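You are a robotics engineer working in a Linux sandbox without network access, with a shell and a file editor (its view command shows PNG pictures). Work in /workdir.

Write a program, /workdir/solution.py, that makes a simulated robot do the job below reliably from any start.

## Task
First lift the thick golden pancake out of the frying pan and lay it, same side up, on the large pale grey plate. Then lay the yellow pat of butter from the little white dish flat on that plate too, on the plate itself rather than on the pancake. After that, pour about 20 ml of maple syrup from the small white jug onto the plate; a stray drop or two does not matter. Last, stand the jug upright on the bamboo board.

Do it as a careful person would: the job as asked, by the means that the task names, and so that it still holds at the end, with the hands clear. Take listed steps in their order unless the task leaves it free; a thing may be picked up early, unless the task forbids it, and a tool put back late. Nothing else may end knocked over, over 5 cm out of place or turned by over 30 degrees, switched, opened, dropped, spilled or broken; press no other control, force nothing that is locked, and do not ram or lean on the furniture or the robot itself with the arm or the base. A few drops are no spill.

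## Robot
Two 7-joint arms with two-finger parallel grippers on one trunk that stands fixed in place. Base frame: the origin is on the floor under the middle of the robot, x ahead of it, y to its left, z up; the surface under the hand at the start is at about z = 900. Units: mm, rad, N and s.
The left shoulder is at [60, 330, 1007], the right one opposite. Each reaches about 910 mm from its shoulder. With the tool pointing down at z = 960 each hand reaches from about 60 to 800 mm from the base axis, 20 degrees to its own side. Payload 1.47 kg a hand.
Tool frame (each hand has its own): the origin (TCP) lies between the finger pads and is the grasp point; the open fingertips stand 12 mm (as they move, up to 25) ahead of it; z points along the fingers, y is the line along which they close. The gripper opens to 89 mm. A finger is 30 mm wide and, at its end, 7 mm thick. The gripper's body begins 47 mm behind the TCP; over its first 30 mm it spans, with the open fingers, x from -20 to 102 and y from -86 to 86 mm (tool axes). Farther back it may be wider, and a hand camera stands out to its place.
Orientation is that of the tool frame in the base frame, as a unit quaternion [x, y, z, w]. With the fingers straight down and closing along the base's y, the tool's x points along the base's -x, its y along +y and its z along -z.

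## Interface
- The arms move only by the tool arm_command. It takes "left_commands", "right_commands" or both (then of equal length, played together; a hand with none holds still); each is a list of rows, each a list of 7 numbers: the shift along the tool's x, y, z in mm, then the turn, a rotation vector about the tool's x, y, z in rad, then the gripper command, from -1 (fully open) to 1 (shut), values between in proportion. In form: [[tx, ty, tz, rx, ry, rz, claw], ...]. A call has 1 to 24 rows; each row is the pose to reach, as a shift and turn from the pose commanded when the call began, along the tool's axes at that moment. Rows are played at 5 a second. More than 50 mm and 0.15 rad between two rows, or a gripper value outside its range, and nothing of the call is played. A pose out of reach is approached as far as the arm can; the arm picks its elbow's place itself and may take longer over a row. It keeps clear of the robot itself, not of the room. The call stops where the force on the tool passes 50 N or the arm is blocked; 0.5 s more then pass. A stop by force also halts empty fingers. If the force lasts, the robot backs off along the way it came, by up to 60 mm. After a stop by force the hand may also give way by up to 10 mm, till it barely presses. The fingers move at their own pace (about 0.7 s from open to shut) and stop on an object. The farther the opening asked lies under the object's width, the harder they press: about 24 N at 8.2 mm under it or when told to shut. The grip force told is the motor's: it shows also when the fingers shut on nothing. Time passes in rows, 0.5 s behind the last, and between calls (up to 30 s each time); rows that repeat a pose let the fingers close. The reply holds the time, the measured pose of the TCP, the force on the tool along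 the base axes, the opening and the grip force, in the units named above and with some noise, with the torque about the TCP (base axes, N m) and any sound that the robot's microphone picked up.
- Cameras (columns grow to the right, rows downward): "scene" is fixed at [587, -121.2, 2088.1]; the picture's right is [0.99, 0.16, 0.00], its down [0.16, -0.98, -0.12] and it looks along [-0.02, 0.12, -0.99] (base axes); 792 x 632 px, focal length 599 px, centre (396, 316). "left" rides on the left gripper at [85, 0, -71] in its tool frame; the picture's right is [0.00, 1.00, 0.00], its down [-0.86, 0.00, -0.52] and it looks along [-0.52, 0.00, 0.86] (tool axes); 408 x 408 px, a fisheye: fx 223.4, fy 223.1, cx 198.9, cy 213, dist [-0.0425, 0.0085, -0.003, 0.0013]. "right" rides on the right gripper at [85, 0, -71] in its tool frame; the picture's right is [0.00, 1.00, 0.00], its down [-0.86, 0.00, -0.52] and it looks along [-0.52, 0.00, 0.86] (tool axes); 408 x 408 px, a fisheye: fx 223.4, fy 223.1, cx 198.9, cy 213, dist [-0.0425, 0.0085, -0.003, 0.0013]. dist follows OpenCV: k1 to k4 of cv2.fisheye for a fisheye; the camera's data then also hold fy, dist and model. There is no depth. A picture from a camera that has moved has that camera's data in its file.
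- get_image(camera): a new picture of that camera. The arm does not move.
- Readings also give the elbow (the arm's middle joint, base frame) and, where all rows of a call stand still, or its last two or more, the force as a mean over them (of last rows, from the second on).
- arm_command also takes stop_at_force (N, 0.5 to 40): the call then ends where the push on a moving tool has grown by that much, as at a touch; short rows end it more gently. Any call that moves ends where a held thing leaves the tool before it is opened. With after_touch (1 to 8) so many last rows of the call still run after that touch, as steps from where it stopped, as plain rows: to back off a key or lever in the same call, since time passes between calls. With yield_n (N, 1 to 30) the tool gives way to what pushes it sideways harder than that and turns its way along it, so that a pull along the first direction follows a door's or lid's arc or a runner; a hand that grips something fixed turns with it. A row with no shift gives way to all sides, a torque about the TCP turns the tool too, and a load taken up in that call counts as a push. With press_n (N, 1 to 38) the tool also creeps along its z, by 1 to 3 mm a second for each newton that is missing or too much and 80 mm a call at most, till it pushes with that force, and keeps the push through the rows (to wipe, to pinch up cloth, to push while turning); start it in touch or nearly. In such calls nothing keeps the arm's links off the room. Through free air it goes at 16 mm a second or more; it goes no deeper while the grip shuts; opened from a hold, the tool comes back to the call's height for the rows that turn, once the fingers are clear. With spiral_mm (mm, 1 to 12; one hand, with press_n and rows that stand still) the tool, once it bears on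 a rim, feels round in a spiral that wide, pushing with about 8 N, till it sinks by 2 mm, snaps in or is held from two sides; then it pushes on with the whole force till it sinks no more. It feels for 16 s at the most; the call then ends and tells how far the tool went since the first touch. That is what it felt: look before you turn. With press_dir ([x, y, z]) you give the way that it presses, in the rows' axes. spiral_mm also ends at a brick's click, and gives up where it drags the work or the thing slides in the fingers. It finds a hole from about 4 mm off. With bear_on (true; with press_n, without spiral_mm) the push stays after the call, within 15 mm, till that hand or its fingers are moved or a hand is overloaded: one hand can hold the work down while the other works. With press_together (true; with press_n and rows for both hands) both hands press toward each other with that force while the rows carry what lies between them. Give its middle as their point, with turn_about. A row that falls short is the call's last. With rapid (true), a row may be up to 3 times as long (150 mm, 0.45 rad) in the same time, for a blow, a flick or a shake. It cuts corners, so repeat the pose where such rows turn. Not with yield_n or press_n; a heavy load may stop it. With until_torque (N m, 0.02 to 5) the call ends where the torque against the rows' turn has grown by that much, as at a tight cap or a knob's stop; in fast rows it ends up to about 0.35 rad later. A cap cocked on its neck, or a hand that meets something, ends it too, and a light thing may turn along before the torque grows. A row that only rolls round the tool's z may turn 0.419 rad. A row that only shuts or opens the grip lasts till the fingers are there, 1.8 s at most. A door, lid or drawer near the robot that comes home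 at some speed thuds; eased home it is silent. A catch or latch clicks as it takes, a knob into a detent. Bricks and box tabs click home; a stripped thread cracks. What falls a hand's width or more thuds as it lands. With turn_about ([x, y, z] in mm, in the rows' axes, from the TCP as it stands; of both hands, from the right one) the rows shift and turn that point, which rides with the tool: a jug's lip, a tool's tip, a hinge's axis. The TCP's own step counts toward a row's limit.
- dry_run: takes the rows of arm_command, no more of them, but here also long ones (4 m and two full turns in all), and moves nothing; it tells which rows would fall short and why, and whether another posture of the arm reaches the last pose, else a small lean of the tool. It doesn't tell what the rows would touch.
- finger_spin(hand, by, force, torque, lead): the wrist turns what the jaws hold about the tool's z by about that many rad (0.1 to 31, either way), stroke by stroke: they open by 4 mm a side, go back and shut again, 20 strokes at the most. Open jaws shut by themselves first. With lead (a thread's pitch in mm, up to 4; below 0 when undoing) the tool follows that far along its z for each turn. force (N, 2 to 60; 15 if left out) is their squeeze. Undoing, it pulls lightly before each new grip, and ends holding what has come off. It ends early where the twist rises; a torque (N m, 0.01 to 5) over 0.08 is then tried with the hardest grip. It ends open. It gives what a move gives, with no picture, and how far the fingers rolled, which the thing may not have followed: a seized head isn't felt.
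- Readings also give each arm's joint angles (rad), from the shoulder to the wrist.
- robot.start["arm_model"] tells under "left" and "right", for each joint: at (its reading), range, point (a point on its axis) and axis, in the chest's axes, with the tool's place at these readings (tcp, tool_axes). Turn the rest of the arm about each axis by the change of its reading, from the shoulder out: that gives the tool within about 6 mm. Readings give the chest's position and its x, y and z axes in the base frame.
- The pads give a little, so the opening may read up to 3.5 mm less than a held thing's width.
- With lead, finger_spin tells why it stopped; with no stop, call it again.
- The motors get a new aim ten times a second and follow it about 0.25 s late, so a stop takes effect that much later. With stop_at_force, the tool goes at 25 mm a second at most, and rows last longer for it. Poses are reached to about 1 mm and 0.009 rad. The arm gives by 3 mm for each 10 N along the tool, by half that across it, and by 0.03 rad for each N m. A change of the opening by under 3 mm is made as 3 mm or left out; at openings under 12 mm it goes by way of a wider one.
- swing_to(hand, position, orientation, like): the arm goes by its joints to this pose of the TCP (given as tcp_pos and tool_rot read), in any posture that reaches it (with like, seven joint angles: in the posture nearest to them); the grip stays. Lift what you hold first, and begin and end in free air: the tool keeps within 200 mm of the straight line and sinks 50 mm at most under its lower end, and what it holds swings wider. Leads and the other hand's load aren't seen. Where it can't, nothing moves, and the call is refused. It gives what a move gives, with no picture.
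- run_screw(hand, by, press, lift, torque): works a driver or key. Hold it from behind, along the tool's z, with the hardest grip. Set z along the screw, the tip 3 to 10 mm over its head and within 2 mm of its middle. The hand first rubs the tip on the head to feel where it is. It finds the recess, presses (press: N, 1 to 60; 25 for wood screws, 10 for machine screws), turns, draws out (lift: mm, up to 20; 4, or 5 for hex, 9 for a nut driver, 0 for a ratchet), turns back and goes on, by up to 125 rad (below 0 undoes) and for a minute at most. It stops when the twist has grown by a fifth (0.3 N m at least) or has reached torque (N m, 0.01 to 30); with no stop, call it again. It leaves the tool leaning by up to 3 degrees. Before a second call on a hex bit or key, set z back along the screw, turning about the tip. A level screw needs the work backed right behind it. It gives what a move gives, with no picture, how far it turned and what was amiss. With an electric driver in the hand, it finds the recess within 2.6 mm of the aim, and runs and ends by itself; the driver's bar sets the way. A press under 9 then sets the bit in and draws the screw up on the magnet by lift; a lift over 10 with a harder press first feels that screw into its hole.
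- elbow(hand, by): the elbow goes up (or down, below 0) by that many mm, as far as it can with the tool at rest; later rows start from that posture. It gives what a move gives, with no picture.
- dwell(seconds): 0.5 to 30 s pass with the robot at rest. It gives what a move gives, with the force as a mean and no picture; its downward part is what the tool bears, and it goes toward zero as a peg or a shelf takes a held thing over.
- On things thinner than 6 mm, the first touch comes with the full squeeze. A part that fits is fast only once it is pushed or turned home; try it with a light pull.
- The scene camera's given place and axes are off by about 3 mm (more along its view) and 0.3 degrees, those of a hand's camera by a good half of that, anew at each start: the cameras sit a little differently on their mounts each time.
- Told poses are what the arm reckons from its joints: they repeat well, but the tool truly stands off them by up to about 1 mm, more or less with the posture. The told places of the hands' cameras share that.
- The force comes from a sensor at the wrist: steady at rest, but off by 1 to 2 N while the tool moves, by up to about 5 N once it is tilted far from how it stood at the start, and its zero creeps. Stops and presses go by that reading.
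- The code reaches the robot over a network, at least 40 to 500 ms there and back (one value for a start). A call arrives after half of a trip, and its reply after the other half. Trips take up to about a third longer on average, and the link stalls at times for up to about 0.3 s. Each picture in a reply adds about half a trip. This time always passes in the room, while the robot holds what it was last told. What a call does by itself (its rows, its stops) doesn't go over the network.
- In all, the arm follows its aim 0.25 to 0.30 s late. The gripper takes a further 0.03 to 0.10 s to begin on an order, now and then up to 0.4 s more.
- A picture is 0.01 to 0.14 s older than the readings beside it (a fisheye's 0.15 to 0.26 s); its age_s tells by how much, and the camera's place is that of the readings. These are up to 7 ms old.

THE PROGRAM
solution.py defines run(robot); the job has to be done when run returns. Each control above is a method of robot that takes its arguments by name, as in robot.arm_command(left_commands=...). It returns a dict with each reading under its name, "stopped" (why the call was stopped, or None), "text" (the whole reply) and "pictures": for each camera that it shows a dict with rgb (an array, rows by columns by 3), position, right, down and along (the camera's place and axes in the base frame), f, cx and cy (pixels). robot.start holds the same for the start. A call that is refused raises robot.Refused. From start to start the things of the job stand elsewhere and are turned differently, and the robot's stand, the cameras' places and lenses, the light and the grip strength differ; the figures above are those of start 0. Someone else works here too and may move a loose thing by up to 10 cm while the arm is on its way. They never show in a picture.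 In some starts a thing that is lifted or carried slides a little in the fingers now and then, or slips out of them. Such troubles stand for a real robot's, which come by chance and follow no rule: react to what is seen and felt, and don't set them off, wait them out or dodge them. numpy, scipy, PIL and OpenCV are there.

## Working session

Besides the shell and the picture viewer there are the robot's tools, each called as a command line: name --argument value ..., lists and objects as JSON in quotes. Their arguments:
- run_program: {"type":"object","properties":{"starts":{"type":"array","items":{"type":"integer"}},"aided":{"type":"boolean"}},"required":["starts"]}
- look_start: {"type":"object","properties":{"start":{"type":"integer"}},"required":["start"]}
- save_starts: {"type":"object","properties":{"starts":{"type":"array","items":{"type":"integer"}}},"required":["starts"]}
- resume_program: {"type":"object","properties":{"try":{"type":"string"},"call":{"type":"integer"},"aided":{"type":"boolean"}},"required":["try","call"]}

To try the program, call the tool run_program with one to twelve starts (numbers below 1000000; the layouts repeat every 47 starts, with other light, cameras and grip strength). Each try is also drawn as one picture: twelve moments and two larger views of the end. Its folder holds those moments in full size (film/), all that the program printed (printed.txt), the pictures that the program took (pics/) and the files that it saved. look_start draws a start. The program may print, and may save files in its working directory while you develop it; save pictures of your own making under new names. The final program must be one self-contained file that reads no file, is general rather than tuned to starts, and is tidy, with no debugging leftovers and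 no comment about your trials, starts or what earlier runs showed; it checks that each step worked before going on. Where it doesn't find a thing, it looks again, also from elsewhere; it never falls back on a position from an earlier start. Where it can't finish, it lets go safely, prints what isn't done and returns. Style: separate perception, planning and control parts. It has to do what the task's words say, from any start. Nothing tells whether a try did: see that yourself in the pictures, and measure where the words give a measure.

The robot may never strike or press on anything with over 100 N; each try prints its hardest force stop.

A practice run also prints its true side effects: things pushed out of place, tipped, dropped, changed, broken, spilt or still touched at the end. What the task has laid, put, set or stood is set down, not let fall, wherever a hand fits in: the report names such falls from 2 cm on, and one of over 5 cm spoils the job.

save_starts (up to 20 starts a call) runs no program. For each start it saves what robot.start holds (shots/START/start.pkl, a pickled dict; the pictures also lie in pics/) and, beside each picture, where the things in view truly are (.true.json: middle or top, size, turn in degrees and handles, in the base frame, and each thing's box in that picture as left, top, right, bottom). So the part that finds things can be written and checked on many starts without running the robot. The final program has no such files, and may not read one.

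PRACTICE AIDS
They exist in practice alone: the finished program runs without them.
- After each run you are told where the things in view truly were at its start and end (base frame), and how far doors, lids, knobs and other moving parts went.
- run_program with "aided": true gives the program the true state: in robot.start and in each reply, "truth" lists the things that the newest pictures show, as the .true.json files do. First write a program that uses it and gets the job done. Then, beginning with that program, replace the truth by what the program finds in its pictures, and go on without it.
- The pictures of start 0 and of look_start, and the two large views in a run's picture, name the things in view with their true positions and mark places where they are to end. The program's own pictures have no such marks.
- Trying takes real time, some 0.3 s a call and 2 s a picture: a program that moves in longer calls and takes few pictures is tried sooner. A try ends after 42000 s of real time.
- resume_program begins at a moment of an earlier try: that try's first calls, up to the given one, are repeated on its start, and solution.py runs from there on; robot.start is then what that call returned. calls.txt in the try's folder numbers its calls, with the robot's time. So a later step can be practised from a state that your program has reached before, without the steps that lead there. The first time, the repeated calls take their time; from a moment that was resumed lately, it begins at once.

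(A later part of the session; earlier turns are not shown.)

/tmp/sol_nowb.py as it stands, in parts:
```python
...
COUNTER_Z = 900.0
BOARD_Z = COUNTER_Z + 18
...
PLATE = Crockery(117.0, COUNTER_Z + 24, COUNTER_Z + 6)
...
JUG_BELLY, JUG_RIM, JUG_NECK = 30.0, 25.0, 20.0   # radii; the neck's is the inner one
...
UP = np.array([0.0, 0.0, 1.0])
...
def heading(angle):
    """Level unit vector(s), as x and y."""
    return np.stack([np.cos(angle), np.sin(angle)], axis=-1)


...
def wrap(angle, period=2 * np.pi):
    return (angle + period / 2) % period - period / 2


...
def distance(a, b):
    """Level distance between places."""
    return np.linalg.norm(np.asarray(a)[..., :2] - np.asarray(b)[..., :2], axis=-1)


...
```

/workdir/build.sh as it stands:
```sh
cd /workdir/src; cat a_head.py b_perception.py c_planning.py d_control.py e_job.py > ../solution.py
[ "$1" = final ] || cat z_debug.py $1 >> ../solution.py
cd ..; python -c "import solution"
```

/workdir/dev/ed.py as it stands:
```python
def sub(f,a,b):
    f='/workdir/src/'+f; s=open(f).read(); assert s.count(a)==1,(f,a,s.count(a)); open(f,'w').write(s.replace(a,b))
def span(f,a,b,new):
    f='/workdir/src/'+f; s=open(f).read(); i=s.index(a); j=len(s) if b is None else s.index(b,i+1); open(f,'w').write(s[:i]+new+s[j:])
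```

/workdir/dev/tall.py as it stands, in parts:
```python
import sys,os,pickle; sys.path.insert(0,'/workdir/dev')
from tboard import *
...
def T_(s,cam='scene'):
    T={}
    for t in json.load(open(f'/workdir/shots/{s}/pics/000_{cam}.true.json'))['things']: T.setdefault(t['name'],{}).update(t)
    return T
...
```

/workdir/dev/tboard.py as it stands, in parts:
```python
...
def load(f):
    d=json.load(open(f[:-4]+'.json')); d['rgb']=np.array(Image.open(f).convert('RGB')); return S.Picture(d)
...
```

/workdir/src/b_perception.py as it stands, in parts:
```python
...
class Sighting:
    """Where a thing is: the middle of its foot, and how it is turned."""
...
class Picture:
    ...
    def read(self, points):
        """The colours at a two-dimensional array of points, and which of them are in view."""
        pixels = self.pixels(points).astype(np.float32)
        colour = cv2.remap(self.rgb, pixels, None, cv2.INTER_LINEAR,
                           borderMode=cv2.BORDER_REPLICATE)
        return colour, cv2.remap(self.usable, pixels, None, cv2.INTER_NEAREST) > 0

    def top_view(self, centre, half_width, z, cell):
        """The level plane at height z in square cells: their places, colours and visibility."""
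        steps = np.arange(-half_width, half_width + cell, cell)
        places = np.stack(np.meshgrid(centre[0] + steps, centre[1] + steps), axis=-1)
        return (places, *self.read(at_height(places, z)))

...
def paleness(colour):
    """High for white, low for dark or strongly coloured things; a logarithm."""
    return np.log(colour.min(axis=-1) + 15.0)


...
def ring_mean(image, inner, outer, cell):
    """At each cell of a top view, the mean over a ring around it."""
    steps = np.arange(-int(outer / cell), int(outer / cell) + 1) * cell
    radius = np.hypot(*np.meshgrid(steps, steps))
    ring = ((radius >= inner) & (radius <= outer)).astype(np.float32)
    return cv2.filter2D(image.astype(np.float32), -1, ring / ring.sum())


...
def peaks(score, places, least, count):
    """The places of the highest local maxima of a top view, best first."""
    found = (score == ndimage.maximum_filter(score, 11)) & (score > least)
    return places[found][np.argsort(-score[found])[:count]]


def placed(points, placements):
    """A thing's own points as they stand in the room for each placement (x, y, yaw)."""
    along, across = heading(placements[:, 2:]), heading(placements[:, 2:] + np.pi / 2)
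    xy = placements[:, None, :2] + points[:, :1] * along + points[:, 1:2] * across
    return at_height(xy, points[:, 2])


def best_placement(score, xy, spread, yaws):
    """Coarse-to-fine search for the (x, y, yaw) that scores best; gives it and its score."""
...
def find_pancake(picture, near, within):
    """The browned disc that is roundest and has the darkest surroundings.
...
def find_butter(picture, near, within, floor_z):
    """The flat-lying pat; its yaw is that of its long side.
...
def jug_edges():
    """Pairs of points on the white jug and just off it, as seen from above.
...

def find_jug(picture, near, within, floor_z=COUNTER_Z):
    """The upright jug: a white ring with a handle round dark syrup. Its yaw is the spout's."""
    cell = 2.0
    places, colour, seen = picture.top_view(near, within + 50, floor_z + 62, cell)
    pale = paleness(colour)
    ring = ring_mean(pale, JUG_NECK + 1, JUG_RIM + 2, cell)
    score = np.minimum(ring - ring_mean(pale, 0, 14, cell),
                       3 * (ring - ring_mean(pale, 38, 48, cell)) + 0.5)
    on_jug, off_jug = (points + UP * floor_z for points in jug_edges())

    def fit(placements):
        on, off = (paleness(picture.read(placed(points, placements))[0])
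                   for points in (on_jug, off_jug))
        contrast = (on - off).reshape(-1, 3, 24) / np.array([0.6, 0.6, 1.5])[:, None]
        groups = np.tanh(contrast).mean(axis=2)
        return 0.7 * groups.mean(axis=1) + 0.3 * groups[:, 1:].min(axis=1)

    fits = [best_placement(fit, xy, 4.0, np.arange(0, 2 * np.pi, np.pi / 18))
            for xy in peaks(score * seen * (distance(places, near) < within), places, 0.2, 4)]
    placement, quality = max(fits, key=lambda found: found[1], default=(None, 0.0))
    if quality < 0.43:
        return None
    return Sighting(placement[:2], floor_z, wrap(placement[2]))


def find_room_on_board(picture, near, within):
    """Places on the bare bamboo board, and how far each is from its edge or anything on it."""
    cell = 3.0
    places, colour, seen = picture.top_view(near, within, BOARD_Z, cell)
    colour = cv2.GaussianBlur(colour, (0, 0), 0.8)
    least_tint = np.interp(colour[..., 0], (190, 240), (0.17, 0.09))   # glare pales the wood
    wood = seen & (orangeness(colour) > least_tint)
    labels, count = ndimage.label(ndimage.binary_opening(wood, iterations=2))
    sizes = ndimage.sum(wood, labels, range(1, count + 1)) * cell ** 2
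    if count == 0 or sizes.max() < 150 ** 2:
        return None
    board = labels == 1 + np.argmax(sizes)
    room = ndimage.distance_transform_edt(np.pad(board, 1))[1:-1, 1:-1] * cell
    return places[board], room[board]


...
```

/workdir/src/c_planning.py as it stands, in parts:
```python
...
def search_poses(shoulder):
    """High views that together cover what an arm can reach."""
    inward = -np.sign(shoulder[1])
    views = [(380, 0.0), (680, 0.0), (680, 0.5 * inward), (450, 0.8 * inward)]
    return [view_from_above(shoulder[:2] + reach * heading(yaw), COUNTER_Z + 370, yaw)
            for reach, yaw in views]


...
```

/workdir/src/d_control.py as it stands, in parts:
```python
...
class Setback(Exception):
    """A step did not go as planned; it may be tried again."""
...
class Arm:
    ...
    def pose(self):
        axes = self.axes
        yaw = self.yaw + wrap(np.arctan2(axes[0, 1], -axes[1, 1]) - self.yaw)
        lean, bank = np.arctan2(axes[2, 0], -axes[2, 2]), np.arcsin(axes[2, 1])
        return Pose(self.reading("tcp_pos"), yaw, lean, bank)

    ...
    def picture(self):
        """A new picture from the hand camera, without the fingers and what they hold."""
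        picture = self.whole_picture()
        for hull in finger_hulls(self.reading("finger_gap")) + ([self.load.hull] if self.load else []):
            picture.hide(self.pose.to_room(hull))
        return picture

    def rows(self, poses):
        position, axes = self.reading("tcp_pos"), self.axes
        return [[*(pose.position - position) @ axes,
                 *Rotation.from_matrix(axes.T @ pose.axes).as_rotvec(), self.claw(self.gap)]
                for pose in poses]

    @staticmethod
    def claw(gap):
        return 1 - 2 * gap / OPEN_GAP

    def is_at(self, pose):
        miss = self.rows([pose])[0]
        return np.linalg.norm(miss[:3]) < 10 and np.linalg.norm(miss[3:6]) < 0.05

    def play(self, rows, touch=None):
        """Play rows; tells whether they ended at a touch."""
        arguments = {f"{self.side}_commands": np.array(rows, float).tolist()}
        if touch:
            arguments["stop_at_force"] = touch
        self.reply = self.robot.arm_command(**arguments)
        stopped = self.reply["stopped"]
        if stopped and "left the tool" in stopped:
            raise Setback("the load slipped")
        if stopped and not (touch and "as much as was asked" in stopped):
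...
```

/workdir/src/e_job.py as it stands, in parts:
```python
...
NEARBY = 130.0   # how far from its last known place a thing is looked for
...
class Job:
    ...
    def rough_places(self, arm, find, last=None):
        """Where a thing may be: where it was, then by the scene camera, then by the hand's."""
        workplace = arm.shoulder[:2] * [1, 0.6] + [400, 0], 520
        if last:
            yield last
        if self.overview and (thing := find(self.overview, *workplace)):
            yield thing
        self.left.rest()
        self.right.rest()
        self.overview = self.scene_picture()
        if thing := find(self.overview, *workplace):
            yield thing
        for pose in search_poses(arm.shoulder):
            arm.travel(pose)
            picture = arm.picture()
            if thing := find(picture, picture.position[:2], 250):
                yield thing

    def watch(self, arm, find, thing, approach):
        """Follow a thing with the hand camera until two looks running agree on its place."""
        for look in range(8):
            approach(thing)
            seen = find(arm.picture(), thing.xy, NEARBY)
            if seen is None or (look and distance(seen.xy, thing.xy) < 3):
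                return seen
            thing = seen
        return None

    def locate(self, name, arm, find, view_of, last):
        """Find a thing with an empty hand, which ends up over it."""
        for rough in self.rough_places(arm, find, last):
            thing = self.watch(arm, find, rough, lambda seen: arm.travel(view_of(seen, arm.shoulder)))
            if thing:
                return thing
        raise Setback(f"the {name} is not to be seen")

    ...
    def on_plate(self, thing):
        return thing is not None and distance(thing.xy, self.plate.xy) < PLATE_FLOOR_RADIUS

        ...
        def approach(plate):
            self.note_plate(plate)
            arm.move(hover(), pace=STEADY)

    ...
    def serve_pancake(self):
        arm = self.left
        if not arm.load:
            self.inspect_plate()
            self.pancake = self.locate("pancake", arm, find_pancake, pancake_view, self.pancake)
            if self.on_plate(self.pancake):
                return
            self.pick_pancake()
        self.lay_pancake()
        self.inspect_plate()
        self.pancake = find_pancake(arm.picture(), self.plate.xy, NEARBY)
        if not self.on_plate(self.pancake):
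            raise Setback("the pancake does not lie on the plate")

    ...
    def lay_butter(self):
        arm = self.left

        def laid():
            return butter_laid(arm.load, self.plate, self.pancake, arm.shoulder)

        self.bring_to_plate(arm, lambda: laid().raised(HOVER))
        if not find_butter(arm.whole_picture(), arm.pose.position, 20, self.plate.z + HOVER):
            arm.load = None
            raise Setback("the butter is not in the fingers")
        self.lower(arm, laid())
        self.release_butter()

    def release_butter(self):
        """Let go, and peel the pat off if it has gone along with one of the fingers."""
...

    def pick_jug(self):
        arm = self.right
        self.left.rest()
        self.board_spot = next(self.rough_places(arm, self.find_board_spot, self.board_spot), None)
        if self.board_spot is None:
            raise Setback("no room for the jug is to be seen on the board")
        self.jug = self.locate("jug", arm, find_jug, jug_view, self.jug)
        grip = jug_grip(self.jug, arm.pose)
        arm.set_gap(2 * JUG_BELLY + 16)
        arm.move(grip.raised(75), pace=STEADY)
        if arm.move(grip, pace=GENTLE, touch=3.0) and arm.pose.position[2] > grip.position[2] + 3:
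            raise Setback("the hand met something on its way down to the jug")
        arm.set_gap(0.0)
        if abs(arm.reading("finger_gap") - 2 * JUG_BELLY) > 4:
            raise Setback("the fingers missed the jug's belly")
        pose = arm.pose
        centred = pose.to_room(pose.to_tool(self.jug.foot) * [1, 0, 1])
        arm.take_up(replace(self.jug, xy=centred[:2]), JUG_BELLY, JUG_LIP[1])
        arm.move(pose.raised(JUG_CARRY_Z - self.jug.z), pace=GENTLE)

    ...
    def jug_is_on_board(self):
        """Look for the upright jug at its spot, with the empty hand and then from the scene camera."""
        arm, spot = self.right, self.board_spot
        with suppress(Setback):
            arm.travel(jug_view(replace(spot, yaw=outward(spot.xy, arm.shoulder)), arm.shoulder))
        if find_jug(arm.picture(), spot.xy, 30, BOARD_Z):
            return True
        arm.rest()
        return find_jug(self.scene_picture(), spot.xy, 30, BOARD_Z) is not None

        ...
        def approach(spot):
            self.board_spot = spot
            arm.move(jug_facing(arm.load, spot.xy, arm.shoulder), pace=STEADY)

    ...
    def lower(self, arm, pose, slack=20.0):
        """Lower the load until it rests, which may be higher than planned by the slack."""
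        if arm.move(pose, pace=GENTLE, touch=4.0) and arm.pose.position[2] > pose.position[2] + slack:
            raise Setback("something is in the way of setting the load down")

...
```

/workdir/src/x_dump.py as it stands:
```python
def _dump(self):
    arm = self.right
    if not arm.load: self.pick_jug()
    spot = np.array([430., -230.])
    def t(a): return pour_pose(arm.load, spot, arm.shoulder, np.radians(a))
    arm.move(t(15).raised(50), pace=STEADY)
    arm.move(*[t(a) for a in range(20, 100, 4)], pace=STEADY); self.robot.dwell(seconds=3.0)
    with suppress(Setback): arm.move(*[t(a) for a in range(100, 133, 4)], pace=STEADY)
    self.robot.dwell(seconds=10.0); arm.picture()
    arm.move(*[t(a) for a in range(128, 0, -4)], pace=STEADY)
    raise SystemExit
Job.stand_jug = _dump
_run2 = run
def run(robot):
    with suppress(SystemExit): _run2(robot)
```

View /tmp/m.png

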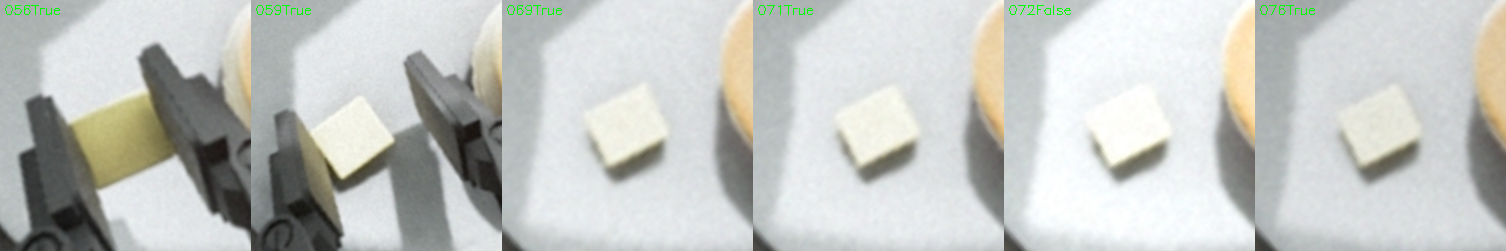

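```bash
cd /workdir; cat > /tmp/e4.py <<'E'
import sys; sys.path.insert(0,'/workdir/dev')
from ed import *
span('b_perception.py','def find_jug(','def find_room_on_board','''def dark_spots(picture, near, within, floor_z):
    """Places that are dark with pale all round, like the syrup in the jug's neck; best first."""
    cell = 2.0
    places, colour, seen = picture.top_view(near, within + 50, floor_z + 62, cell)
    pale = paleness(colour)
    smooth = ring_mean(pale, 0, 4, cell)
    around = np.min([ndimage.shift(smooth, way * (JUG_RIM + 1) / cell, order=0, mode="nearest")
                     for way in heading(np.arange(12) * np.pi / 6)], axis=0)
    score = around - ring_mean(pale, 0, 9, cell)
    return peaks(score * seen * (distance(places, near) < within), places, 0.5, 4)


def find_jug(picture, near, within, floor_z=COUNTER_Z):
    """The upright jug: a white ring with a handle round dark syrup. Its yaw is the spout's."""
    on_jug, off_jug = (points + UP * floor_z for points in jug_edges())

    def fit(placements):
        on, off = (paleness(picture.read(placed(points, placements))[0])
                   for points in (on_jug, off_jug))
        contrast = (on - off).reshape(-1, 3, 24) / np.array([0.6, 0.6, 1.5])[:, None]
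        groups = np.tanh(contrast).mean(axis=2)
        return 0.7 * groups.mean(axis=1) + 0.3 * groups[:, 1:].min(axis=1)

    fits = [best_placement(fit, xy, 8.0, np.arange(0, 2 * np.pi, np.pi / 18))
            for xy in dark_spots(picture, near, within, floor_z)]
    placement, quality = max(fits, key=lambda found: found[1], default=(None, 0.0))
    if quality < 0.43:
        return None
    return Sighting(placement[:2], floor_z, wrap(placement[2]))


''')
sub('c_planning.py','views = [(380, 0.0), (680, 0.0), (680, 0.5 * inward), (450, 0.8 * inward)]','views = [(380, 0.0), (380, 0.4 * inward), (420, 0.8 * inward), (680, 0.5 * inward), (680, 0.0)]')
sub('e_job.py','''    def watch(self, arm, find, thing, approach):''','''    def look(self, arm, find, near, within, *details):
        """Look for a thing with the hand camera; thrice if need be, as the exposure wavers."""
        sightings = (find(arm.picture(), near, within, *details) for _ in range(3))
        return next(filter(None, sightings), None)

    def watch(self, arm, find, thing, approach):''')
sub('e_job.py','''        for look in range(8):
            approach(thing)
            seen = find(arm.picture(), thing.xy, NEARBY)
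            if seen is None or (look and distance''','''        for count in range(8):
            approach(thing)
            seen = self.look(arm, find, thing.xy, NEARBY)
            if seen is None or (count and distance''')
sub('e_job.py','self.pancake = find_pancake(arm.picture(), self.plate.xy, NEARBY)','self.pancake = self.look(arm, find_pancake, self.plate.xy, NEARBY)')
sub('e_job.py','''        picture = arm.picture()
        self.butter = find_butter(picture, self.plate.xy, PLATE.radius, self.plate.z)
        self.pancake = find_pancake(picture, self.plate.xy, PLATE.radius) or self.pancake
        if not self.on_plate(self.butter):
            raise Setback("the butter does not lie on the plate")
''','''        self.pancake = self.look(arm, find_pancake, self.plate.xy, PLATE.radius) or self.pancake
        butter = self.look(arm, find_butter, self.plate.xy, PLATE.radius, self.plate.z)
        if not self.on_plate(butter):
            raise Setback("the butter is not to be seen lying on the plate")
        self.butter = butter
''')
sub('e_job.py','''        self.lower(arm, laid())
        self.release_butter()
''','''        self.lower(arm, laid())
        self.butter = Sighting(arm.pose.position[:2], self.plate.z)
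        self.release_butter()
''')
sub('e_job.py','''    def pick_jug(self):''','''    @staticmethod
    def find_jug_or_syrup(picture, near, within):
        """The jug on the counter; from afar, the dark spot of its syrup will do."""
        jug = find_jug(picture, near, within)
        if jug is None and within > NEARBY:
            spots = dark_spots(picture, near, within, COUNTER_Z)
            return Sighting(spots[0], COUNTER_Z) if len(spots) else None
        return jug

    def pick_jug(self):''')
sub('e_job.py','self.locate("jug", arm, find_jug, jug_view, self.jug)','self.locate("jug", arm, self.find_jug_or_syrup, jug_view, self.jug)')
sub('e_job.py','if find_jug(arm.picture(), spot.xy, 30, BOARD_Z):','if self.look(arm, find_jug, spot.xy, 30, BOARD_Z):')
E
python /tmp/e4.py; bash build.sh final; cat > dev/tjug.py <<'E'
import sys; sys.path.insert(0,'/workdir/dev'); sys.path.insert(0,'/tmp')
from tall import *
J={}
for s in os.listdir('/workdir/shots'):
    t=T_(int(s))['syrup jug']
    if t['tilt']==0: y=np.radians(t['yaw'])+np.pi; J[int(s)%47]=(np.array(t['centre'][:2])+13*S.heading(y),y)
Q=[]; bp=S.best_placement
def spy(*a):
    r=bp(*a); Q.append(r); return r
S.best_placement=spy
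def jcases():
    out={}
    for d in sorted(glob.glob('/workdir/runs/0*')):
        s=int(d.split('start')[1]); c,y=J[s%47]
        fs=[f for f in sorted(glob.glob(d+'/pics/*_right.png')) if (lambda p:abs(p[2]-1130)<4 and S.distance(p,c)<25)(json.load(open(f[:-4]+'.json'))['position'])]
        if fs: out[s]=fs[:2]
    return [(s,f) for s in out for f in out[s]]
def one(a):
    s,f=a; c,y=J[s%47]; Q.clear(); S.find_jug(load(f),c,130)
    if not Q: return s,0,99,99,0
    Q.sort(key=lambda r:-r[1]); p,q=Q[0]; other=[r[1] for r in Q if S.distance(r[0],p)>25]
    return s,q,S.distance(p,c),np.degrees(S.wrap(p[2]-y)),max(other,default=0)
if __name__=='__main__':
    R=np.array(Pool().map(one,jcases())); np.set_printoptions(suppress=True,precision=2,linewidth=150)
    print(len(R)); print(np.percentile(np.abs(R[:,1:]),[0,10,50,90,100],axis=0)); print(R[np.argsort(R[:,1])[:6]]); print(R[(R[:,2]>6)|(abs(R[:,3])>8)])
E
python dev/tjug.py; python dev/tall.py | head -5
```

```text
142
[[ 0.5   0.1   0.    0.  ]
 [ 0.66  0.81  0.    0.  ]
 [ 0.75  2.14  1.    0.  ]
 [ 0.84  4.24  2.    0.  ]
 [ 0.89  6.43 17.    0.31]]
[[  38.      0.5     1.87   -1.      0.  ]
 [  38.      0.5     2.28   -1.      0.  ]
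 [9076.      0.52    2.26    1.5     0.  ]
 [  42.      0.54    1.     -1.      0.  ]
 [  42.      0.56    1.63   -1.      0.  ]
 [7058.      0.62    1.97    2.      0.  ]]
[[  4.     0.84   6.43  -1.5    0.  ]
 [ 45.     0.72   1.73 -16.     0.  ]
 [ 45.     0.72   2.01 -17.     0.  ]]
plate hid 0 bad []
dish hid 0 bad [(32, 439)]
cake hid 0 bad [(1, None)]
jug hid 0 bad [(1, None), (18, None), (42, None), (67, None)]
board hid 0 bad [(24, 999)]
```

```bash
cd /workdir; cat > /tmp/p5.py <<'E'
import sys; sys.path.insert(0,'/workdir/dev')
from tjug import *
def one(f):
    s=int(f.split('start')[1].split('/')[0]); P=load(f); Q.clear(); S.find_jug(P,*((Rr,520) if 'scene' in f else (P.position[:2],250)))
    o=[(r[1],*r[0][:2],s) for r in Q if S.distance(r[0],J[s%47][0])>40]
    return max(o,default=(0,0,0,s))
np.set_printoptions(suppress=True,precision=2,linewidth=150)
for pat in ('01[0-3]_left','00[3-5]_scene'):
    R=np.array(Pool().map(one,glob.glob(f'/workdir/runs/0[45][4-7]*/pics/{pat}.png'))); print(len(R)); print(R[np.argsort(-R[:,0])[:4]])
E
python /tmp/p5.py; python -c "print([45+47*k for k in range(500,520)])"
```

```text
85
[[    0.44   879.5    168.6     25.  ]
 [    0.4    664.3    555.2  20000.  ]
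 [    0.4    929.4    169.4   5040.  ]
 [    0.39   883.4    166.6     48.  ]]
49
[[    0.39   859.4   -254.2     46.  ]
 [    0.36   334.    -709.8  20089.  ]
 [    0.35   634.6    293.2     27.  ]
 [    0.35   676.2   -452.2    105.  ]]
[23545, 23592, 23639, 23686, 23733, 23780, 23827, 23874, 23921, 23968, 24015, 24062, 24109, 24156, 24203, 24250, 24297, 24344, 24391, 24438]
```

save_starts --starts '[23545,23592,23639,23686,23733,23780,23827,23874,23921,23968,24015,24062,24109,24156,24203,24250,24297,24344,24391,24438]'

```text
shots/23545: start.pkl, pics/000_scene.true.json, pics/000_right.true.json, pics/000_left.true.json
shots/23592: start.pkl, pics/000_scene.true.json, pics/000_right.true.json, pics/000_left.true.json
shots/23639: start.pkl, pics/000_scene.true.json, pics/000_right.true.json, pics/000_left.true.json
shots/23686: start.pkl, pics/000_scene.true.json, pics/000_right.true.json, pics/000_left.true.json
shots/23733: start.pkl, pics/000_scene.true.json, pics/000_right.true.json, pics/000_left.true.json
shots/23780: start.pkl, pics/000_scene.true.json, pics/000_right.true.json, pics/000_left.true.json
shots/23827: start.pkl, pics/000_scene.true.json, pics/000_right.true.json, pics/000_left.true.json
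shots/23874: start.pkl, pics/000_scene.true.json, pics/000_right.true.json, pics/000_left.true.json
shots/23921: start.pkl, pics/000_scene.true.json, pics/000_right.true.json, pics/000_left.true.json
start 23968: the simulator could not run this start; take another
shots/24015: start.pkl, pics/000_scene.true.json, pics/000_right.true.json, pics/000_left.true.json
shots/24062: start.pkl, pics/000_scene.true.json, pics/000_right.true.json, pics/000_left.true.json
shots/24109: start.pkl, pics/000_scene.true.json, pics/000_right.true.json, pics/000_left.true.json
start 24156: the simulator could not run this start; take another
start 24203: the simulator could not run this start; take another
shots/24250: start.pkl, pics/000_scene.true.json, pics/000_right.true.json, pics/000_left.true.json
shots/24297: start.pkl, pics/000_scene.true.json, pics/000_right.true.json, pics/000_left.true.json
shots/24344: start.pkl, pics/000_scene.true.json, pics/000_right.true.json, pics/000_left.true.json
shots/24391: start.pkl, pics/000_scene.true.json, pics/000_right.true.json, pics/000_left.true.json
start 24438: the simulator could not run this start; take another
```

```bash
cd /workdir; python - <<'E'
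import json,glob,collections
D=collections.defaultdict(list)
for f in sorted(glob.glob('/workdir/shots/*/pics/000_scene.true.json')):
    s=int(f.split('/')[3]); T={t['name']:t for t in json.load(open(f))['things']}
    for n in ('syrup jug','serving plate','butter pat','golden pancake'):
        if n in T: t=T[n]; D[s%47,n].append((*map(int,t['centre']),t.get('yaw'),t.get('tilt')))
for k,v in sorted(D.items()):
    import numpy as np
    a=np.array([x[:3] for x in v])
    if np.ptp(a,axis=0).max()>2 or any(x[4] for x in v): print(k,v)
E
```

```text
(37, 'syrup jug') [(361, -246, 940, 178.0, 0), (361, -250, 940, -176.0, 0)]
(45, 'syrup jug') [(500, -286, 940, -44.0, 0), (473, -327, 932, -143.0, 46), (484, -338, 932, -122.0, 47), (503, -287, 941, -20.0, 2), (497, -290, 940, -59.0, 0), (500, -286, 940, -44.0, 0), (479, -310, 942, -115.0, 15), (493, -291, 940, -76.0, 0), (489, -327, 930, -125.0, 55), (487, -308, 940, -105.0, 0), (500, -291, 940, -48.0, 0), (497, -301, 940, -61.0, 0), (500, -298, 940, -42.0, 0), (495, -288, 940, -44.0, 0), (490, -322, 931, -121.0, 52), (493, -331, 932, -110.0, 49), (493, -296, 940, -74.0, 0), (493, -331, 932, -110.0, 49)]
```

```bash
cd /workdir; bash build.sh x_dump.py; tail -5 solution.py
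```

```text
    raise SystemExit
Job.stand_jug = _dump
_run2 = run
def run(robot):
    with suppress(SystemExit): _run2(robot)
```

run_program --starts '[9076,20022,20001,20094,20042,20043]' --aided true

```text
start 9076: the program ran to its end; ended at 207 s after 116 calls; force stops 0; side effects: spilled 43 ml or g; syrup jug is still touched; something was spilt; picture: runs/056_start9076/film.png
truly, at the start (base frame, mm): golden pancake middle [749.0, 409.0, 960.0]; serving plate middle [374.0, 106.0, 912.0], turned 0.0 degrees; butter pat middle [370.0, 400.0, 914.0]; syrup jug middle [338.0, -198.0, 940.0], turned -108.0 degrees; bamboo board top [662.0, -110.0, 918.0], turned -90.0 degrees; butter dish middle [370.0, 400.0, 910.0], turned -90.0 degrees
truly, at the end (base frame, mm): golden pancake middle [417.0, 123.0, 922.0]; serving plate middle [374.0, 106.0, 912.0], turned 0.0 degrees; butter pat middle [328.0, 143.0, 912.0]; syrup jug middle [441.0, -182.0, 988.0], turned 79.0 degrees; bamboo board top [662.0, -110.0, 918.0], turned -90.0 degrees; fork middle [650.0, -152.0, 929.0], turned -2.0 degrees; bamboo board middle [662.0, -110.0, 909.0], turned -90.0 degrees; spoon middle [650.0, -195.0, 927.0], turned 1.0 degrees; butter dish middle [370.0, 400.0, 910.0], turned -90.0 degrees; small dark pancake middle [592.0, -478.0, 929.0]; cooling rack middle [650.0, -475.0, 908.0], turned -88.0 degrees; large dark pancake middle [706.0, -472.0, 931.0]; back right knob middle [577.0, 495.0, 916.0], turned to 0.0 degrees (shut 0.0, open 160.0); back left knob middle [577.0, 575.0, 916.0], turned to 0.0 degrees (shut 0.0, open 160.0); front right knob middle [577.0, 415.0, 916.0], turned to 0.0 degrees (shut 0.0, open 160.0); oven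 temperature dial middle [237.0, 365.0, 806.0], turned to 0.0 degrees (shut 0.0, open 260.0)
truly, parts that move: back right knob turns from 0 (shut) to 160 (open) degrees: 0 at the start, 0 to 0 on the way, 0 at the end; back left knob turns from 0 (shut) to 160 (open) degrees: 0 at the start, 0 to 0 on the way, 0 at the end; front right knob turns from 0 (shut) to 160 (open) degrees: 0 at the start, 0 to 0 on the way, 0 at the end; oven temperature dial turns from 0 (shut) to 260 (open) degrees: 0 at the start, 0 to 0 on the way, 0 at the end; front left knob turns from 0 (shut) to 160 (open) degrees: 0 at the start, 0 to 0 on the way, 0 at the end; oven mode dial turns from 0 (shut) to 270 (open) degrees: 0 at the start, 0 to 0 on the way, 0 at the end; top kitchen unit drawer slides from 0 (shut) to 475 (open) mm: 0 at the start, 0 to 0 on the way, 0 at the end; second kitchen unit drawer slides from 0 (shut) to 475 (open) mm: 0 at the start, 0 to 0 on the way, 0 at the end
Poured about 20 ml of syrup.

start 20022: the program ran to its end; ended at 281 s after 213 calls; force stops 0; side effects: syrup jug tipped; spilled 65 ml or g; syrup jug was dropped, not set down; something was spilt; picture: runs/056_start20022/film.png
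truly, at the start (base frame, mm): golden pancake middle [749.0, 359.0, 960.0]; serving plate middle [374.0, 162.0, 912.0], turned 180.0 degrees; butter pat middle [370.0, 350.0, 914.0]; syrup jug middle [439.0, -214.0, 940.0], turned -90.0 degrees; bamboo board top [662.0, -160.0, 918.0], turned -90.0 degrees; butter dish middle [370.0, 350.0, 910.0], turned -90.0 degrees
truly, at the end (base frame, mm): golden pancake middle [415.0, 179.0, 922.0]; serving plate middle [374.0, 162.0, 912.0], turned 180.0 degrees; butter pat middle [332.0, 201.0, 912.0]; syrup jug middle [445.0, -193.0, 923.0], turned -151.0 degrees; bamboo board top [662.0, -160.0, 918.0], turned -90.0 degrees; butter dish middle [370.0, 350.0, 910.0], turned -90.0 degrees; back left knob middle [577.0, 525.0, 916.0], turned to 0.0 degrees (shut 0.0, open 160.0); small dark pancake middle [592.0, -528.0, 929.0]; back right knob middle [577.0, 445.0, 916.0], turned to 0.0 degrees (shut 0.0, open 160.0); front left knob middle [577.0, 605.0, 916.0], turned to 0.0 degrees (shut 0.0, open 160.0); front right knob middle [577.0, 365.0, 916.0], turned to 0.0 degrees (shut 0.0, open 160.0); oven temperature dial middle [237.0, 315.0, 806.0], turned to 0.0 degrees (shut 0.0, open 260.0)
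truly, parts that move: back left knob turns from 0 (shut) to 160 (open) degrees: 0 at the start, 0 to 0 on the way, 0 at the end; back right knob turns from 0 (shut) to 160 (open) degrees: 0 at the start, 0 to 0 on the way, 0 at the end; front left knob turns from 0 (shut) to 160 (open) degrees: 0 at the start, 0 to 0 on the way, 0 at the end; front right knob turns from 0 (shut) to 160 (open) degrees: 0 at the start, 0 to 0 on the way, 0 at the end; oven mode dial turns from 0 (shut) to 270 (open) degrees: 0 at the start, 0 to 0 on the way, 0 at the end; oven temperature dial turns from 0 (shut) to 260 (open) degrees: 0 at the start, 0 to 0 on the way, 0 at the end; top kitchen unit drawer slides from 0 (shut) to 475 (open) mm: 0 at the start, 0 to 0 on the way, 0 at the end; second kitchen unit drawer slides from 0 (shut) to 475 (open) mm: 0 at the start, 0 to 0 on the way, 0 at the end
Could not pour the syrup at this attempt: the load slipped
Could not pour the syrup at this attempt: the jug is not to be seen
Could not pour the syrup at this attempt: the jug is not to be seen
Could not pour the syrup at this attempt: the jug is not to be seen
Could not pour the syrup at this attempt: the jug is not to be seen
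Not done: pour the syrup; stand the jug on the board

start 20001: the program ran to its end; ended at 220 s after 138 calls; force stops 0; side effects: spilled 40 ml or g; syrup jug is still touched; something was spilt; picture: runs/056_start20001/film.png
truly, at the start (base frame, mm): golden pancake middle [749.0, 309.0, 960.0]; serving plate middle [375.0, 90.0, 912.0], turned 3.0 degrees; butter pat middle [370.0, 300.0, 914.0]; syrup jug middle [382.0, -240.0, 940.0], turned 156.0 degrees; bamboo board top [662.0, -210.0, 918.0], turned -90.0 degrees; butter dish middle [370.0, 300.0, 910.0], turned -90.0 degrees; front right knob middle [577.0, 315.0, 916.0], turned to 0.0 degrees (shut 0.0, open 160.0); oven temperature dial middle [237.0, 265.0, 806.0], turned to 0.0 degrees (shut 0.0, open 260.0); bamboo board middle [662.0, -210.0, 909.0], turned -90.0 degrees; back right knob middle [577.0, 395.0, 916.0], turned to 0.0 degrees (shut 0.0, open 160.0); fork middle [650.0, -252.0, 929.0], turned -2.0 degrees; top kitchen unit drawer middle [497.0, -142.0, 778.0], slid to 0.0 (shut 0.0, open 475.0); spoon middle [650.0, -295.0, 927.0], turned 1.0 degrees
truly, at the end (base frame, mm): golden pancake middle [417.0, 108.0, 922.0]; serving plate middle [375.0, 90.0, 912.0], turned 3.0 degrees; butter pat middle [335.0, 127.0, 912.0]; syrup jug middle [439.0, -181.0, 988.0], turned 79.0 degrees; bamboo board top [662.0, -210.0, 918.0], turned -90.0 degrees; bamboo board middle [662.0, -210.0, 909.0], turned -90.0 degrees; fork middle [650.0, -252.0, 929.0], turned -2.0 degrees; spoon middle [650.0, -295.0, 927.0], turned 1.0 degrees; butter dish middle [370.0, 300.0, 910.0], turned -90.0 degrees; back left knob middle [577.0, 475.0, 916.0], turned to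 0.0 degrees (shut 0.0, open 160.0); front left knob middle [577.0, 555.0, 916.0], turned to 0.0 degrees (shut 0.0, open 160.0); back right knob middle [577.0, 395.0, 916.0], turned to 0.0 degrees (shut 0.0, open 160.0); small dark pancake middle [592.0, -578.0, 929.0]; front right knob middle [577.0, 315.0, 916.0], turned to 0.0 degrees (shut 0.0, open 160.0); cooling rack middle [650.0, -575.0, 908.0], turned -88.0 degrees
truly, parts that move: front right knob turns from 0 (shut) to 160 (open) degrees: 0 at the start, 0 to 0 on the way, 0 at the end; oven temperature dial turns from 0 (shut) to 260 (open) degrees: 0 at the start, 0 to 0 on the way, 0 at the end; back right knob turns from 0 (shut) to 160 (open) degrees: 0 at the start, 0 to 0 on the way, 0 at the end; top kitchen unit drawer slides from 0 (shut) to 475 (open) mm: 0 at the start, 0 to 0 on the way, 0 at the end; back left knob turns from 0 (shut) to 160 (open) degrees: 0 at the start, 0 to 0 on the way, 0 at the end; front left knob turns from 0 (shut) to 160 (open) degrees: 0 at the start, 0 to 0 on the way, 0 at the end; oven mode dial turns from 0 (shut) to 270 (open) degrees: 0 at the start, 0 to 0 on the way, 0 at the end
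Poured about 20 ml of syrup.

start 20094: the program ran to its end; ended at 189 s after 114 calls; force stops 0; side effects: spilled 54 ml or g; syrup jug is still touched; something was spilt; picture: runs/056_start20094/film.png
truly, at the start (base frame, mm): golden pancake middle [799.0, 359.0, 960.0]; serving plate middle [440.0, 150.0, 912.0], turned -90.0 degrees; butter pat middle [420.0, 350.0, 914.0]; syrup jug middle [499.0, -152.0, 940.0], turned 29.0 degrees; bamboo board top [712.0, -160.0, 918.0], turned -90.0 degrees; butter dish middle [420.0, 350.0, 910.0], turned -90.0 degrees; oven temperature dial middle [287.0, 315.0, 806.0], turned to 0.0 degrees (shut 0.0, open 260.0); front right knob middle [627.0, 365.0, 916.0], turned to 0.0 degrees (shut 0.0, open 160.0)
truly, at the end (base frame, mm): golden pancake middle [483.0, 166.0, 922.0]; serving plate middle [440.0, 150.0, 912.0], turned -90.0 degrees; butter pat middle [399.0, 190.0, 912.0]; syrup jug middle [443.0, -182.0, 981.0], turned 69.0 degrees; bamboo board top [712.0, -160.0, 918.0], turned -90.0 degrees; bamboo board middle [712.0, -160.0, 909.0], turned -90.0 degrees; fork middle [700.0, -202.0, 929.0], turned -2.0 degrees; spoon middle [700.0, -245.0, 927.0], turned 1.0 degrees; butter dish middle [420.0, 350.0, 910.0], turned -90.0 degrees; small dark pancake middle [642.0, -528.0, 929.0]; oven mode dial middle [287.0, 655.0, 806.0], turned to 0.0 degrees (shut 0.0, open 270.0); back left knob middle [627.0, 525.0, 916.0], turned to 0.0 degrees (shut 0.0, open 160.0); oven temperature dial middle [287.0, 315.0, 806.0], turned to 0.0 degrees (shut 0.0, open 260.0); cooling rack middle [700.0, -525.0, 908.0], turned -88.0 degrees; back right knob middle [627.0, 445.0, 916.0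], turned to 0.0 degrees (shut 0.0, open 160.0); front left knob middle [627.0, 605.0, 916.0], turned to 0.0 degrees (shut 0.0, open 160.0)
truly, parts that move: oven temperature dial turns from 0 (shut) to 260 (open) degrees: 0 at the start, 0 to 0 on the way, 0 at the end; front right knob turns from 0 (shut) to 160 (open) degrees: 0 at the start, 0 to 0 on the way, 0 at the end; oven mode dial turns from 0 (shut) to 270 (open) degrees: 0 at the start, 0 to 0 on the way, 0 at the end; back left knob turns from 0 (shut) to 160 (open) degrees: 0 at the start, 0 to 0 on the way, 0 at the end; back right knob turns from 0 (shut) to 160 (open) degrees: 0 at the start, 0 to 0 on the way, 0 at the end; front left knob turns from 0 (shut) to 160 (open) degrees: 0 at the start, 0 to 0 on the way, 0 at the end; top kitchen unit drawer slides from 0 (shut) to 475 (open) mm: 0 at the start, 0 to 0 on the way, 0 at the end; second kitchen unit drawer slides from 0 (shut) to 475 (open) mm: 0 at the start, 0 to 0 on the way, 0 at the end
Poured about 20 ml of syrup.

start 20042: the program ran to its end; ended at 202 s after 116 calls; force stops 0; side effects: spilled 44 ml or g; syrup jug is still touched; something was spilt; picture: runs/056_start20042/film.png
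truly, at the start (base frame, mm): golden pancake middle [749.0, 309.0, 960.0]; serving plate middle [390.0, 100.0, 912.0], turned -90.0 degrees; butter pat middle [370.0, 300.0, 914.0]; syrup jug middle [340.0, -165.0, 940.0], turned -32.0 degrees; bamboo board top [662.0, -210.0, 918.0], turned -90.0 degrees; butter dish middle [370.0, 300.0, 910.0], turned -90.0 degrees; top kitchen unit drawer middle [497.0, -142.0, 778.0], slid to 0.0 (shut 0.0, open 475.0)
truly, at the end (base frame, mm): golden pancake middle [433.0, 119.0, 922.0]; serving plate middle [390.0, 100.0, 912.0], turned -90.0 degrees; butter pat middle [347.0, 139.0, 912.0]; syrup jug middle [437.0, -182.0, 988.0], turned 81.0 degrees; bamboo board top [662.0, -210.0, 918.0], turned -90.0 degrees; bamboo board middle [662.0, -210.0, 909.0], turned -90.0 degrees; fork middle [650.0, -252.0, 929.0], turned -2.0 degrees; spoon middle [650.0, -295.0, 927.0], turned 1.0 degrees; butter dish middle [370.0, 300.0, 910.0], turned -90.0 degrees; back left knob middle [577.0, 475.0, 916.0], turned to 0.0 degrees (shut 0.0, open 160.0); front left knob middle [577.0, 555.0, 916.0], turned to 0.0 degrees (shut 0.0, open 160.0); back right knob middle [577.0, 395.0, 916.0], turned to 0.0 degrees (shut 0.0, open 160.0); small dark pancake middle [592.0, -578.0, 929.0]; front right knob middle [577.0, 315.0, 916.0], turned to 0.0 degrees (shut 0.0, open 160.0); cooling rack middle [650.0, -575.0, 908.0], turned -88.0 degrees
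truly, parts that move: top kitchen unit drawer slides from 0 (shut) to 475 (open) mm: 0 at the start, 0 to 0 on the way, 0 at the end; back left knob turns from 0 (shut) to 160 (open) degrees: 0 at the start, 0 to 0 on the way, 0 at the end; front left knob turns from 0 (shut) to 160 (open) degrees: 0 at the start, 0 to 0 on the way, 0 at the end; back right knob turns from 0 (shut) to 160 (open) degrees: 0 at the start, 0 to 0 on the way, 0 at the end; oven mode dial turns from 0 (shut) to 270 (open) degrees: 0 at the start, 0 to 0 on the way, 0 at the end; front right knob turns from 0 (shut) to 160 (open) degrees: 0 at the start, 0 to 0 on the way, 0 at the end; oven temperature dial turns from 0 (shut) to 260 (open) degrees: 0 at the start, 0 to 0 on the way, 0 at the end; second kitchen unit drawer slides from 0 (shut) to 475 (open) mm: 0 at the start, 0 to 0 on the way, 0 at the end
Poured about 20 ml of syrup.

start 20043: the program ran to its end; ended at 212 s after 113 calls; force stops 0; side effects: spilled 51 ml or g; syrup jug is still touched; something was spilt; picture: runs/056_start20043/film.png
truly, at the start (base frame, mm): golden pancake middle [749.0, 409.0, 960.0]; serving plate middle [359.0, 177.0, 912.0], turned -8.0 degrees; butter pat middle [370.0, 400.0, 914.0]; syrup jug middle [360.0, -214.0, 940.0], turned 174.0 degrees; bamboo board top [662.0, -110.0, 918.0], turned -90.0 degrees; butter dish middle [370.0, 400.0, 910.0], turned -90.0 degrees; front right knob middle [577.0, 415.0, 916.0], turned to 0.0 degrees (shut 0.0, open 160.0); back right knob middle [577.0, 495.0, 916.0], turned to 0.0 degrees (shut 0.0, open 160.0); oven temperature dial middle [237.0, 365.0, 806.0], turned to 0.0 degrees (shut 0.0, open 260.0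)
truly, at the end (base frame, mm): golden pancake middle [403.0, 195.0, 923.0]; serving plate middle [359.0, 177.0, 912.0], turned -8.0 degrees; butter pat middle [313.0, 216.0, 912.0]; syrup jug middle [439.0, -181.0, 989.0], turned 78.0 degrees; bamboo board top [662.0, -110.0, 918.0], turned -90.0 degrees; fork middle [650.0, -152.0, 929.0], turned -2.0 degrees; bamboo board middle [662.0, -110.0, 909.0], turned -90.0 degrees; spoon middle [650.0, -195.0, 927.0], turned 1.0 degrees; butter dish middle [370.0, 400.0, 910.0], turned -90.0 degrees; small dark pancake middle [592.0, -478.0, 929.0]; cooling rack middle [650.0, -475.0, 908.0], turned -88.0 degrees; back right knob middle [577.0, 495.0, 916.0], turned to 0.0 degrees (shut 0.0, open 160.0); large dark pancake middle [706.0, -472.0, 931.0]; back left knob middle [577.0, 575.0, 916.0], turned to 0.0 degrees (shut 0.0, open 160.0); front right knob middle [577.0, 415.0, 916.0], turned to 0.0 degrees (shut 0.0, open 160.0); oven temperature dial middle [237.0, 365.0, 806.0], turned to 0.0 degrees (shut 0.0, open 260.0)
truly, parts that move: front right knob turns from 0 (shut) to 160 (open) degrees: 0 at the start, 0 to 0 on the way, 0 at the end; back right knob turns from 0 (shut) to 160 (open) degrees: 0 at the start, 0 to 0 on the way, 0 at the end; oven temperature dial turns from 0 (shut) to 260 (open) degrees: 0 at the start, 0 to 0 on the way, 0 at the end; back left knob turns from 0 (shut) to 160 (open) degrees: 0 at the start, 0 to 0 on the way, 0 at the end; front left knob turns from 0 (shut) to 160 (open) degrees: 0 at the start, 0 to 0 on the way, 0 at the end; oven mode dial turns from 0 (shut) to 270 (open) degrees: 0 at the start, 0 to 0 on the way, 0 at the end; top kitchen unit drawer slides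 from 0 (shut) to 475 (open) mm: 0 at the start, 0 to 0 on the way, 0 at the end; second kitchen unit drawer slides from 0 (shut) to 475 (open) mm: 0 at the start, 0 to 0 on the way, 0 at the end
Poured about 20 ml of syrup.
```

```bash
cd /workdir; grep -n -B14 -A8 "left the tool\|slip" runs/056_start20022/log.txt | cut -c1-170 | head -50; grep -n -A12 "set_gap<pick_jug" runs/056_start20022/log.txt | cut -c1-150 | head -30; echo; grep -A5 "set_gap<pick_jug" runs/054_start20022/log.txt | cut -c1-120; grep -l "slipped" runs/*/printed.txt
```

```text
87-60 80.7 rest<pick_jug l 300 499 1196 Fz 0.0 gap 88.3 0.0 
88-    jug_spot 675.1 -130.0 918 yaw 0  0.00s
89-    find_jug 437.0 -202.6 900 yaw 92  0.15s
90-61 84.6 travel<pick_jug r 439 -258 1034 Fz -1.7 gap 88.8 0.0 
91-62 PIC 22 right pancake=415,179,922 plate=374,162,912 pat=332,201,912 jug=439,-214,940/0
92-    find_jug 439.8 -200.1 900 yaw 91  0.09s
93-63 85.9 travel<pick_jug r 440 -256 1035 Fz -1.5 gap 88.8 0.0 
94-64 PIC 23 right pancake=415,179,922 plate=374,162,912 pat=332,201,912 jug=439,-214,940/0
95-    find_jug 439.6 -200.1 900 yaw 91  0.08s
96-65 87.4 set_gap<pick_jug r 440 -256 1035 Fz -1.4 gap 76.1 0.0 
97-66 88.7 pick_jug<pour_syrup r 440 -208 1017 Fz -1.5 gap 76.1 0.1 
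98-67 92.4 pick_jug<pour_syrup r 440 -207 942 Fz -1.4 gap 76.1 0.0 
99-68 94.0 set_gap<pick_jug r 440 -207 942 Fz -1.5 gap 59.5 24.6 
100-69 96.6 pick_jug<pour_syrup r 440 -207 1027 Fz -5.0 gap 59.5 24.6 
101:70 98.6 approach<bring r 378 -99 1026 Fz -1.9 gap 0.0 18.9 ): the held thing left the tool; the commanded  heard: thud
102-71 99.8 wait<feels_something r 378 -99 1026 Fz -1.8 gap 0.0 19.3 
103-72 101.0 wait<feels_something r 378 -99 1026 Fz -1.9 gap 0.0 19.7 
104-73 102.1 wait<feels_something r 378 -99 1026 Fz -1.9 gap 0.0 19.3 
105-74 103.3 set_gap<recover r 378 -99 1026 Fz -1.7 gap 19.9 0.1 
106-75 104.8 set_gap<recover r 378 -99 1026 Fz -1.9 gap 88.3 0.0 
107-76 107.1 travel<pick_jug r 440 -257 1034 Fz -1.7 gap 88.3 0.1 
108-77 PIC 24 right pancake=415,179,922 plate=374,162,912 pat=332,201,912 jug=445,-193,923/96
109-    find_jug None  0.01s
96:65 87.4 set_gap<pick_jug r 440 -256 1035 Fz -1.4 gap 76.1 0.0 
97-66 88.7 pick_jug<pour_syrup r 440 -208 1017 Fz -1.5 gap 76.1 0.1 
98-67 92.4 pick_jug<pour_syrup r 440 -207 942 Fz -1.4 gap 76.1 0.0 
99:68 94.0 set_gap<pick_jug r 440 -207 942 Fz -1.5 gap 59.5 24.6 
100-69 96.6 pick_jug<pour_syrup r 440 -207 1027 Fz -5.0 gap 59.5 24.6 
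101-70 98.6 approach<bring r 378 -99 1026 Fz -1.9 gap 0.0 18.9 ): the held thing left the tool; the commanded  heard: thud
102-71 99.8 wait<feels_something r 378 -99 1026 Fz -1.8 gap 0.0 19.3 
103-72 101.0 wait<feels_something r 378 -99 1026 Fz -1.9 gap 0.0 19.7 
104-73 102.1 wait<feels_something r 378 -99 1026 Fz -1.9 gap 0.0 19.3 
105-74 103.3 set_gap<recover r 378 -99 1026 Fz -1.7 gap 19.9 0.1 
106-75 104.8 set_gap<recover r 378 -99 1026 Fz -1.9 gap 88.3 0.0 
107-76 107.1 travel<pick_jug r 440 -257 1034 Fz -1.7 gap 88.3 0.1 
108-77 PIC 24 right pancake=415,179,922 plate=374,162,912 pat=332,201,912 jug=445,-193,923/96
109-    find_jug None  0.01s
110-78 PIC 25 right pancake=415,179,922 plate=374,162,912 pat=332,201,912 jug=445,-193,923/96
111-    find_jug None  0.01s

64 86.3 set_gap<pick_jug r 441 -255 1034 Fz -1.6 gap 76.1 0.0 
65 87.6 pick_jug<pour_syrup r 439 -208 1017 Fz -1.4 gap 76.1 0.1 
66 91.3 pick_jug<pour_syrup r 439 -208 942 Fz -1.2 gap 76.1 0.0 
67 93.2 set_gap<pick_jug r 439 -208 942 Fz -1.5 gap 59.5 24.4 
68 95.7 pick_jug<pour_syrup r 439 -208 1028 Fz -4.8 gap 59.5 25.1 
69 99.3 approach<bring r 299 43 1027 Fz -5.3 gap 59.5 24.6 
70 PIC 23 right 
    find_plate 373.5 160.1 906 yaw 0  0.02s
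71 100.5 approach<bring r 297 40 1028 Fz -5.1 gap 59.5 24.8 
runs/016_start0/printed.txt
runs/019_start9/printed.txt
runs/020_start13/printed.txt
runs/030_start25/printed.txt
runs/030_start27/printed.txt
runs/045_start105/printed.txt
runs/046_start44/printed.txt
runs/047_start3022/printed.txt
runs/056_start20022/printed.txt
```

```bash
cd /workdir; grep -H "slid" runs/*/printed.txt | cut -c1-140 | head; for f in runs/*/log.txt; do awk -v f=$f '$4=="r" && $10=="gap" && $11>5 && $11<57.5 && $12>10 {print f, $0; exit}' $f; done | cut -c1-170; ls runs/056_start20022/film; grep -n "right_commands" runs/045_start105/calls.txt | sed -n 4,12p | cut -c1-200
```

```text
runs/003_start0/printed.txt:[{'name': 'golden pancake', 'centre': [749.0, 359.0, 960.0], 'corners': [[783.0, 386.0, 950.0], [735.0, 399.0, 9
runs/014_start13/log.txt 73 110.1 hold_jug<pour_syrup r 314 9 986 Fz -3.4 gap 48.8 25.0 ): the held thing left the tool; the commanded 
runs/016_start0/log.txt 63 80.1 set_gap<recover r 443 -207 998 Fz 1.1 gap 48.7 23.6 
00_0s.png
01_15s.png
02_43s.png
03_60s.png
04_81s.png
05_105s.png
06_120s.png
07_152s.png
08_177s.png
09_201s.png
10_247s.png
11_281s.png
```

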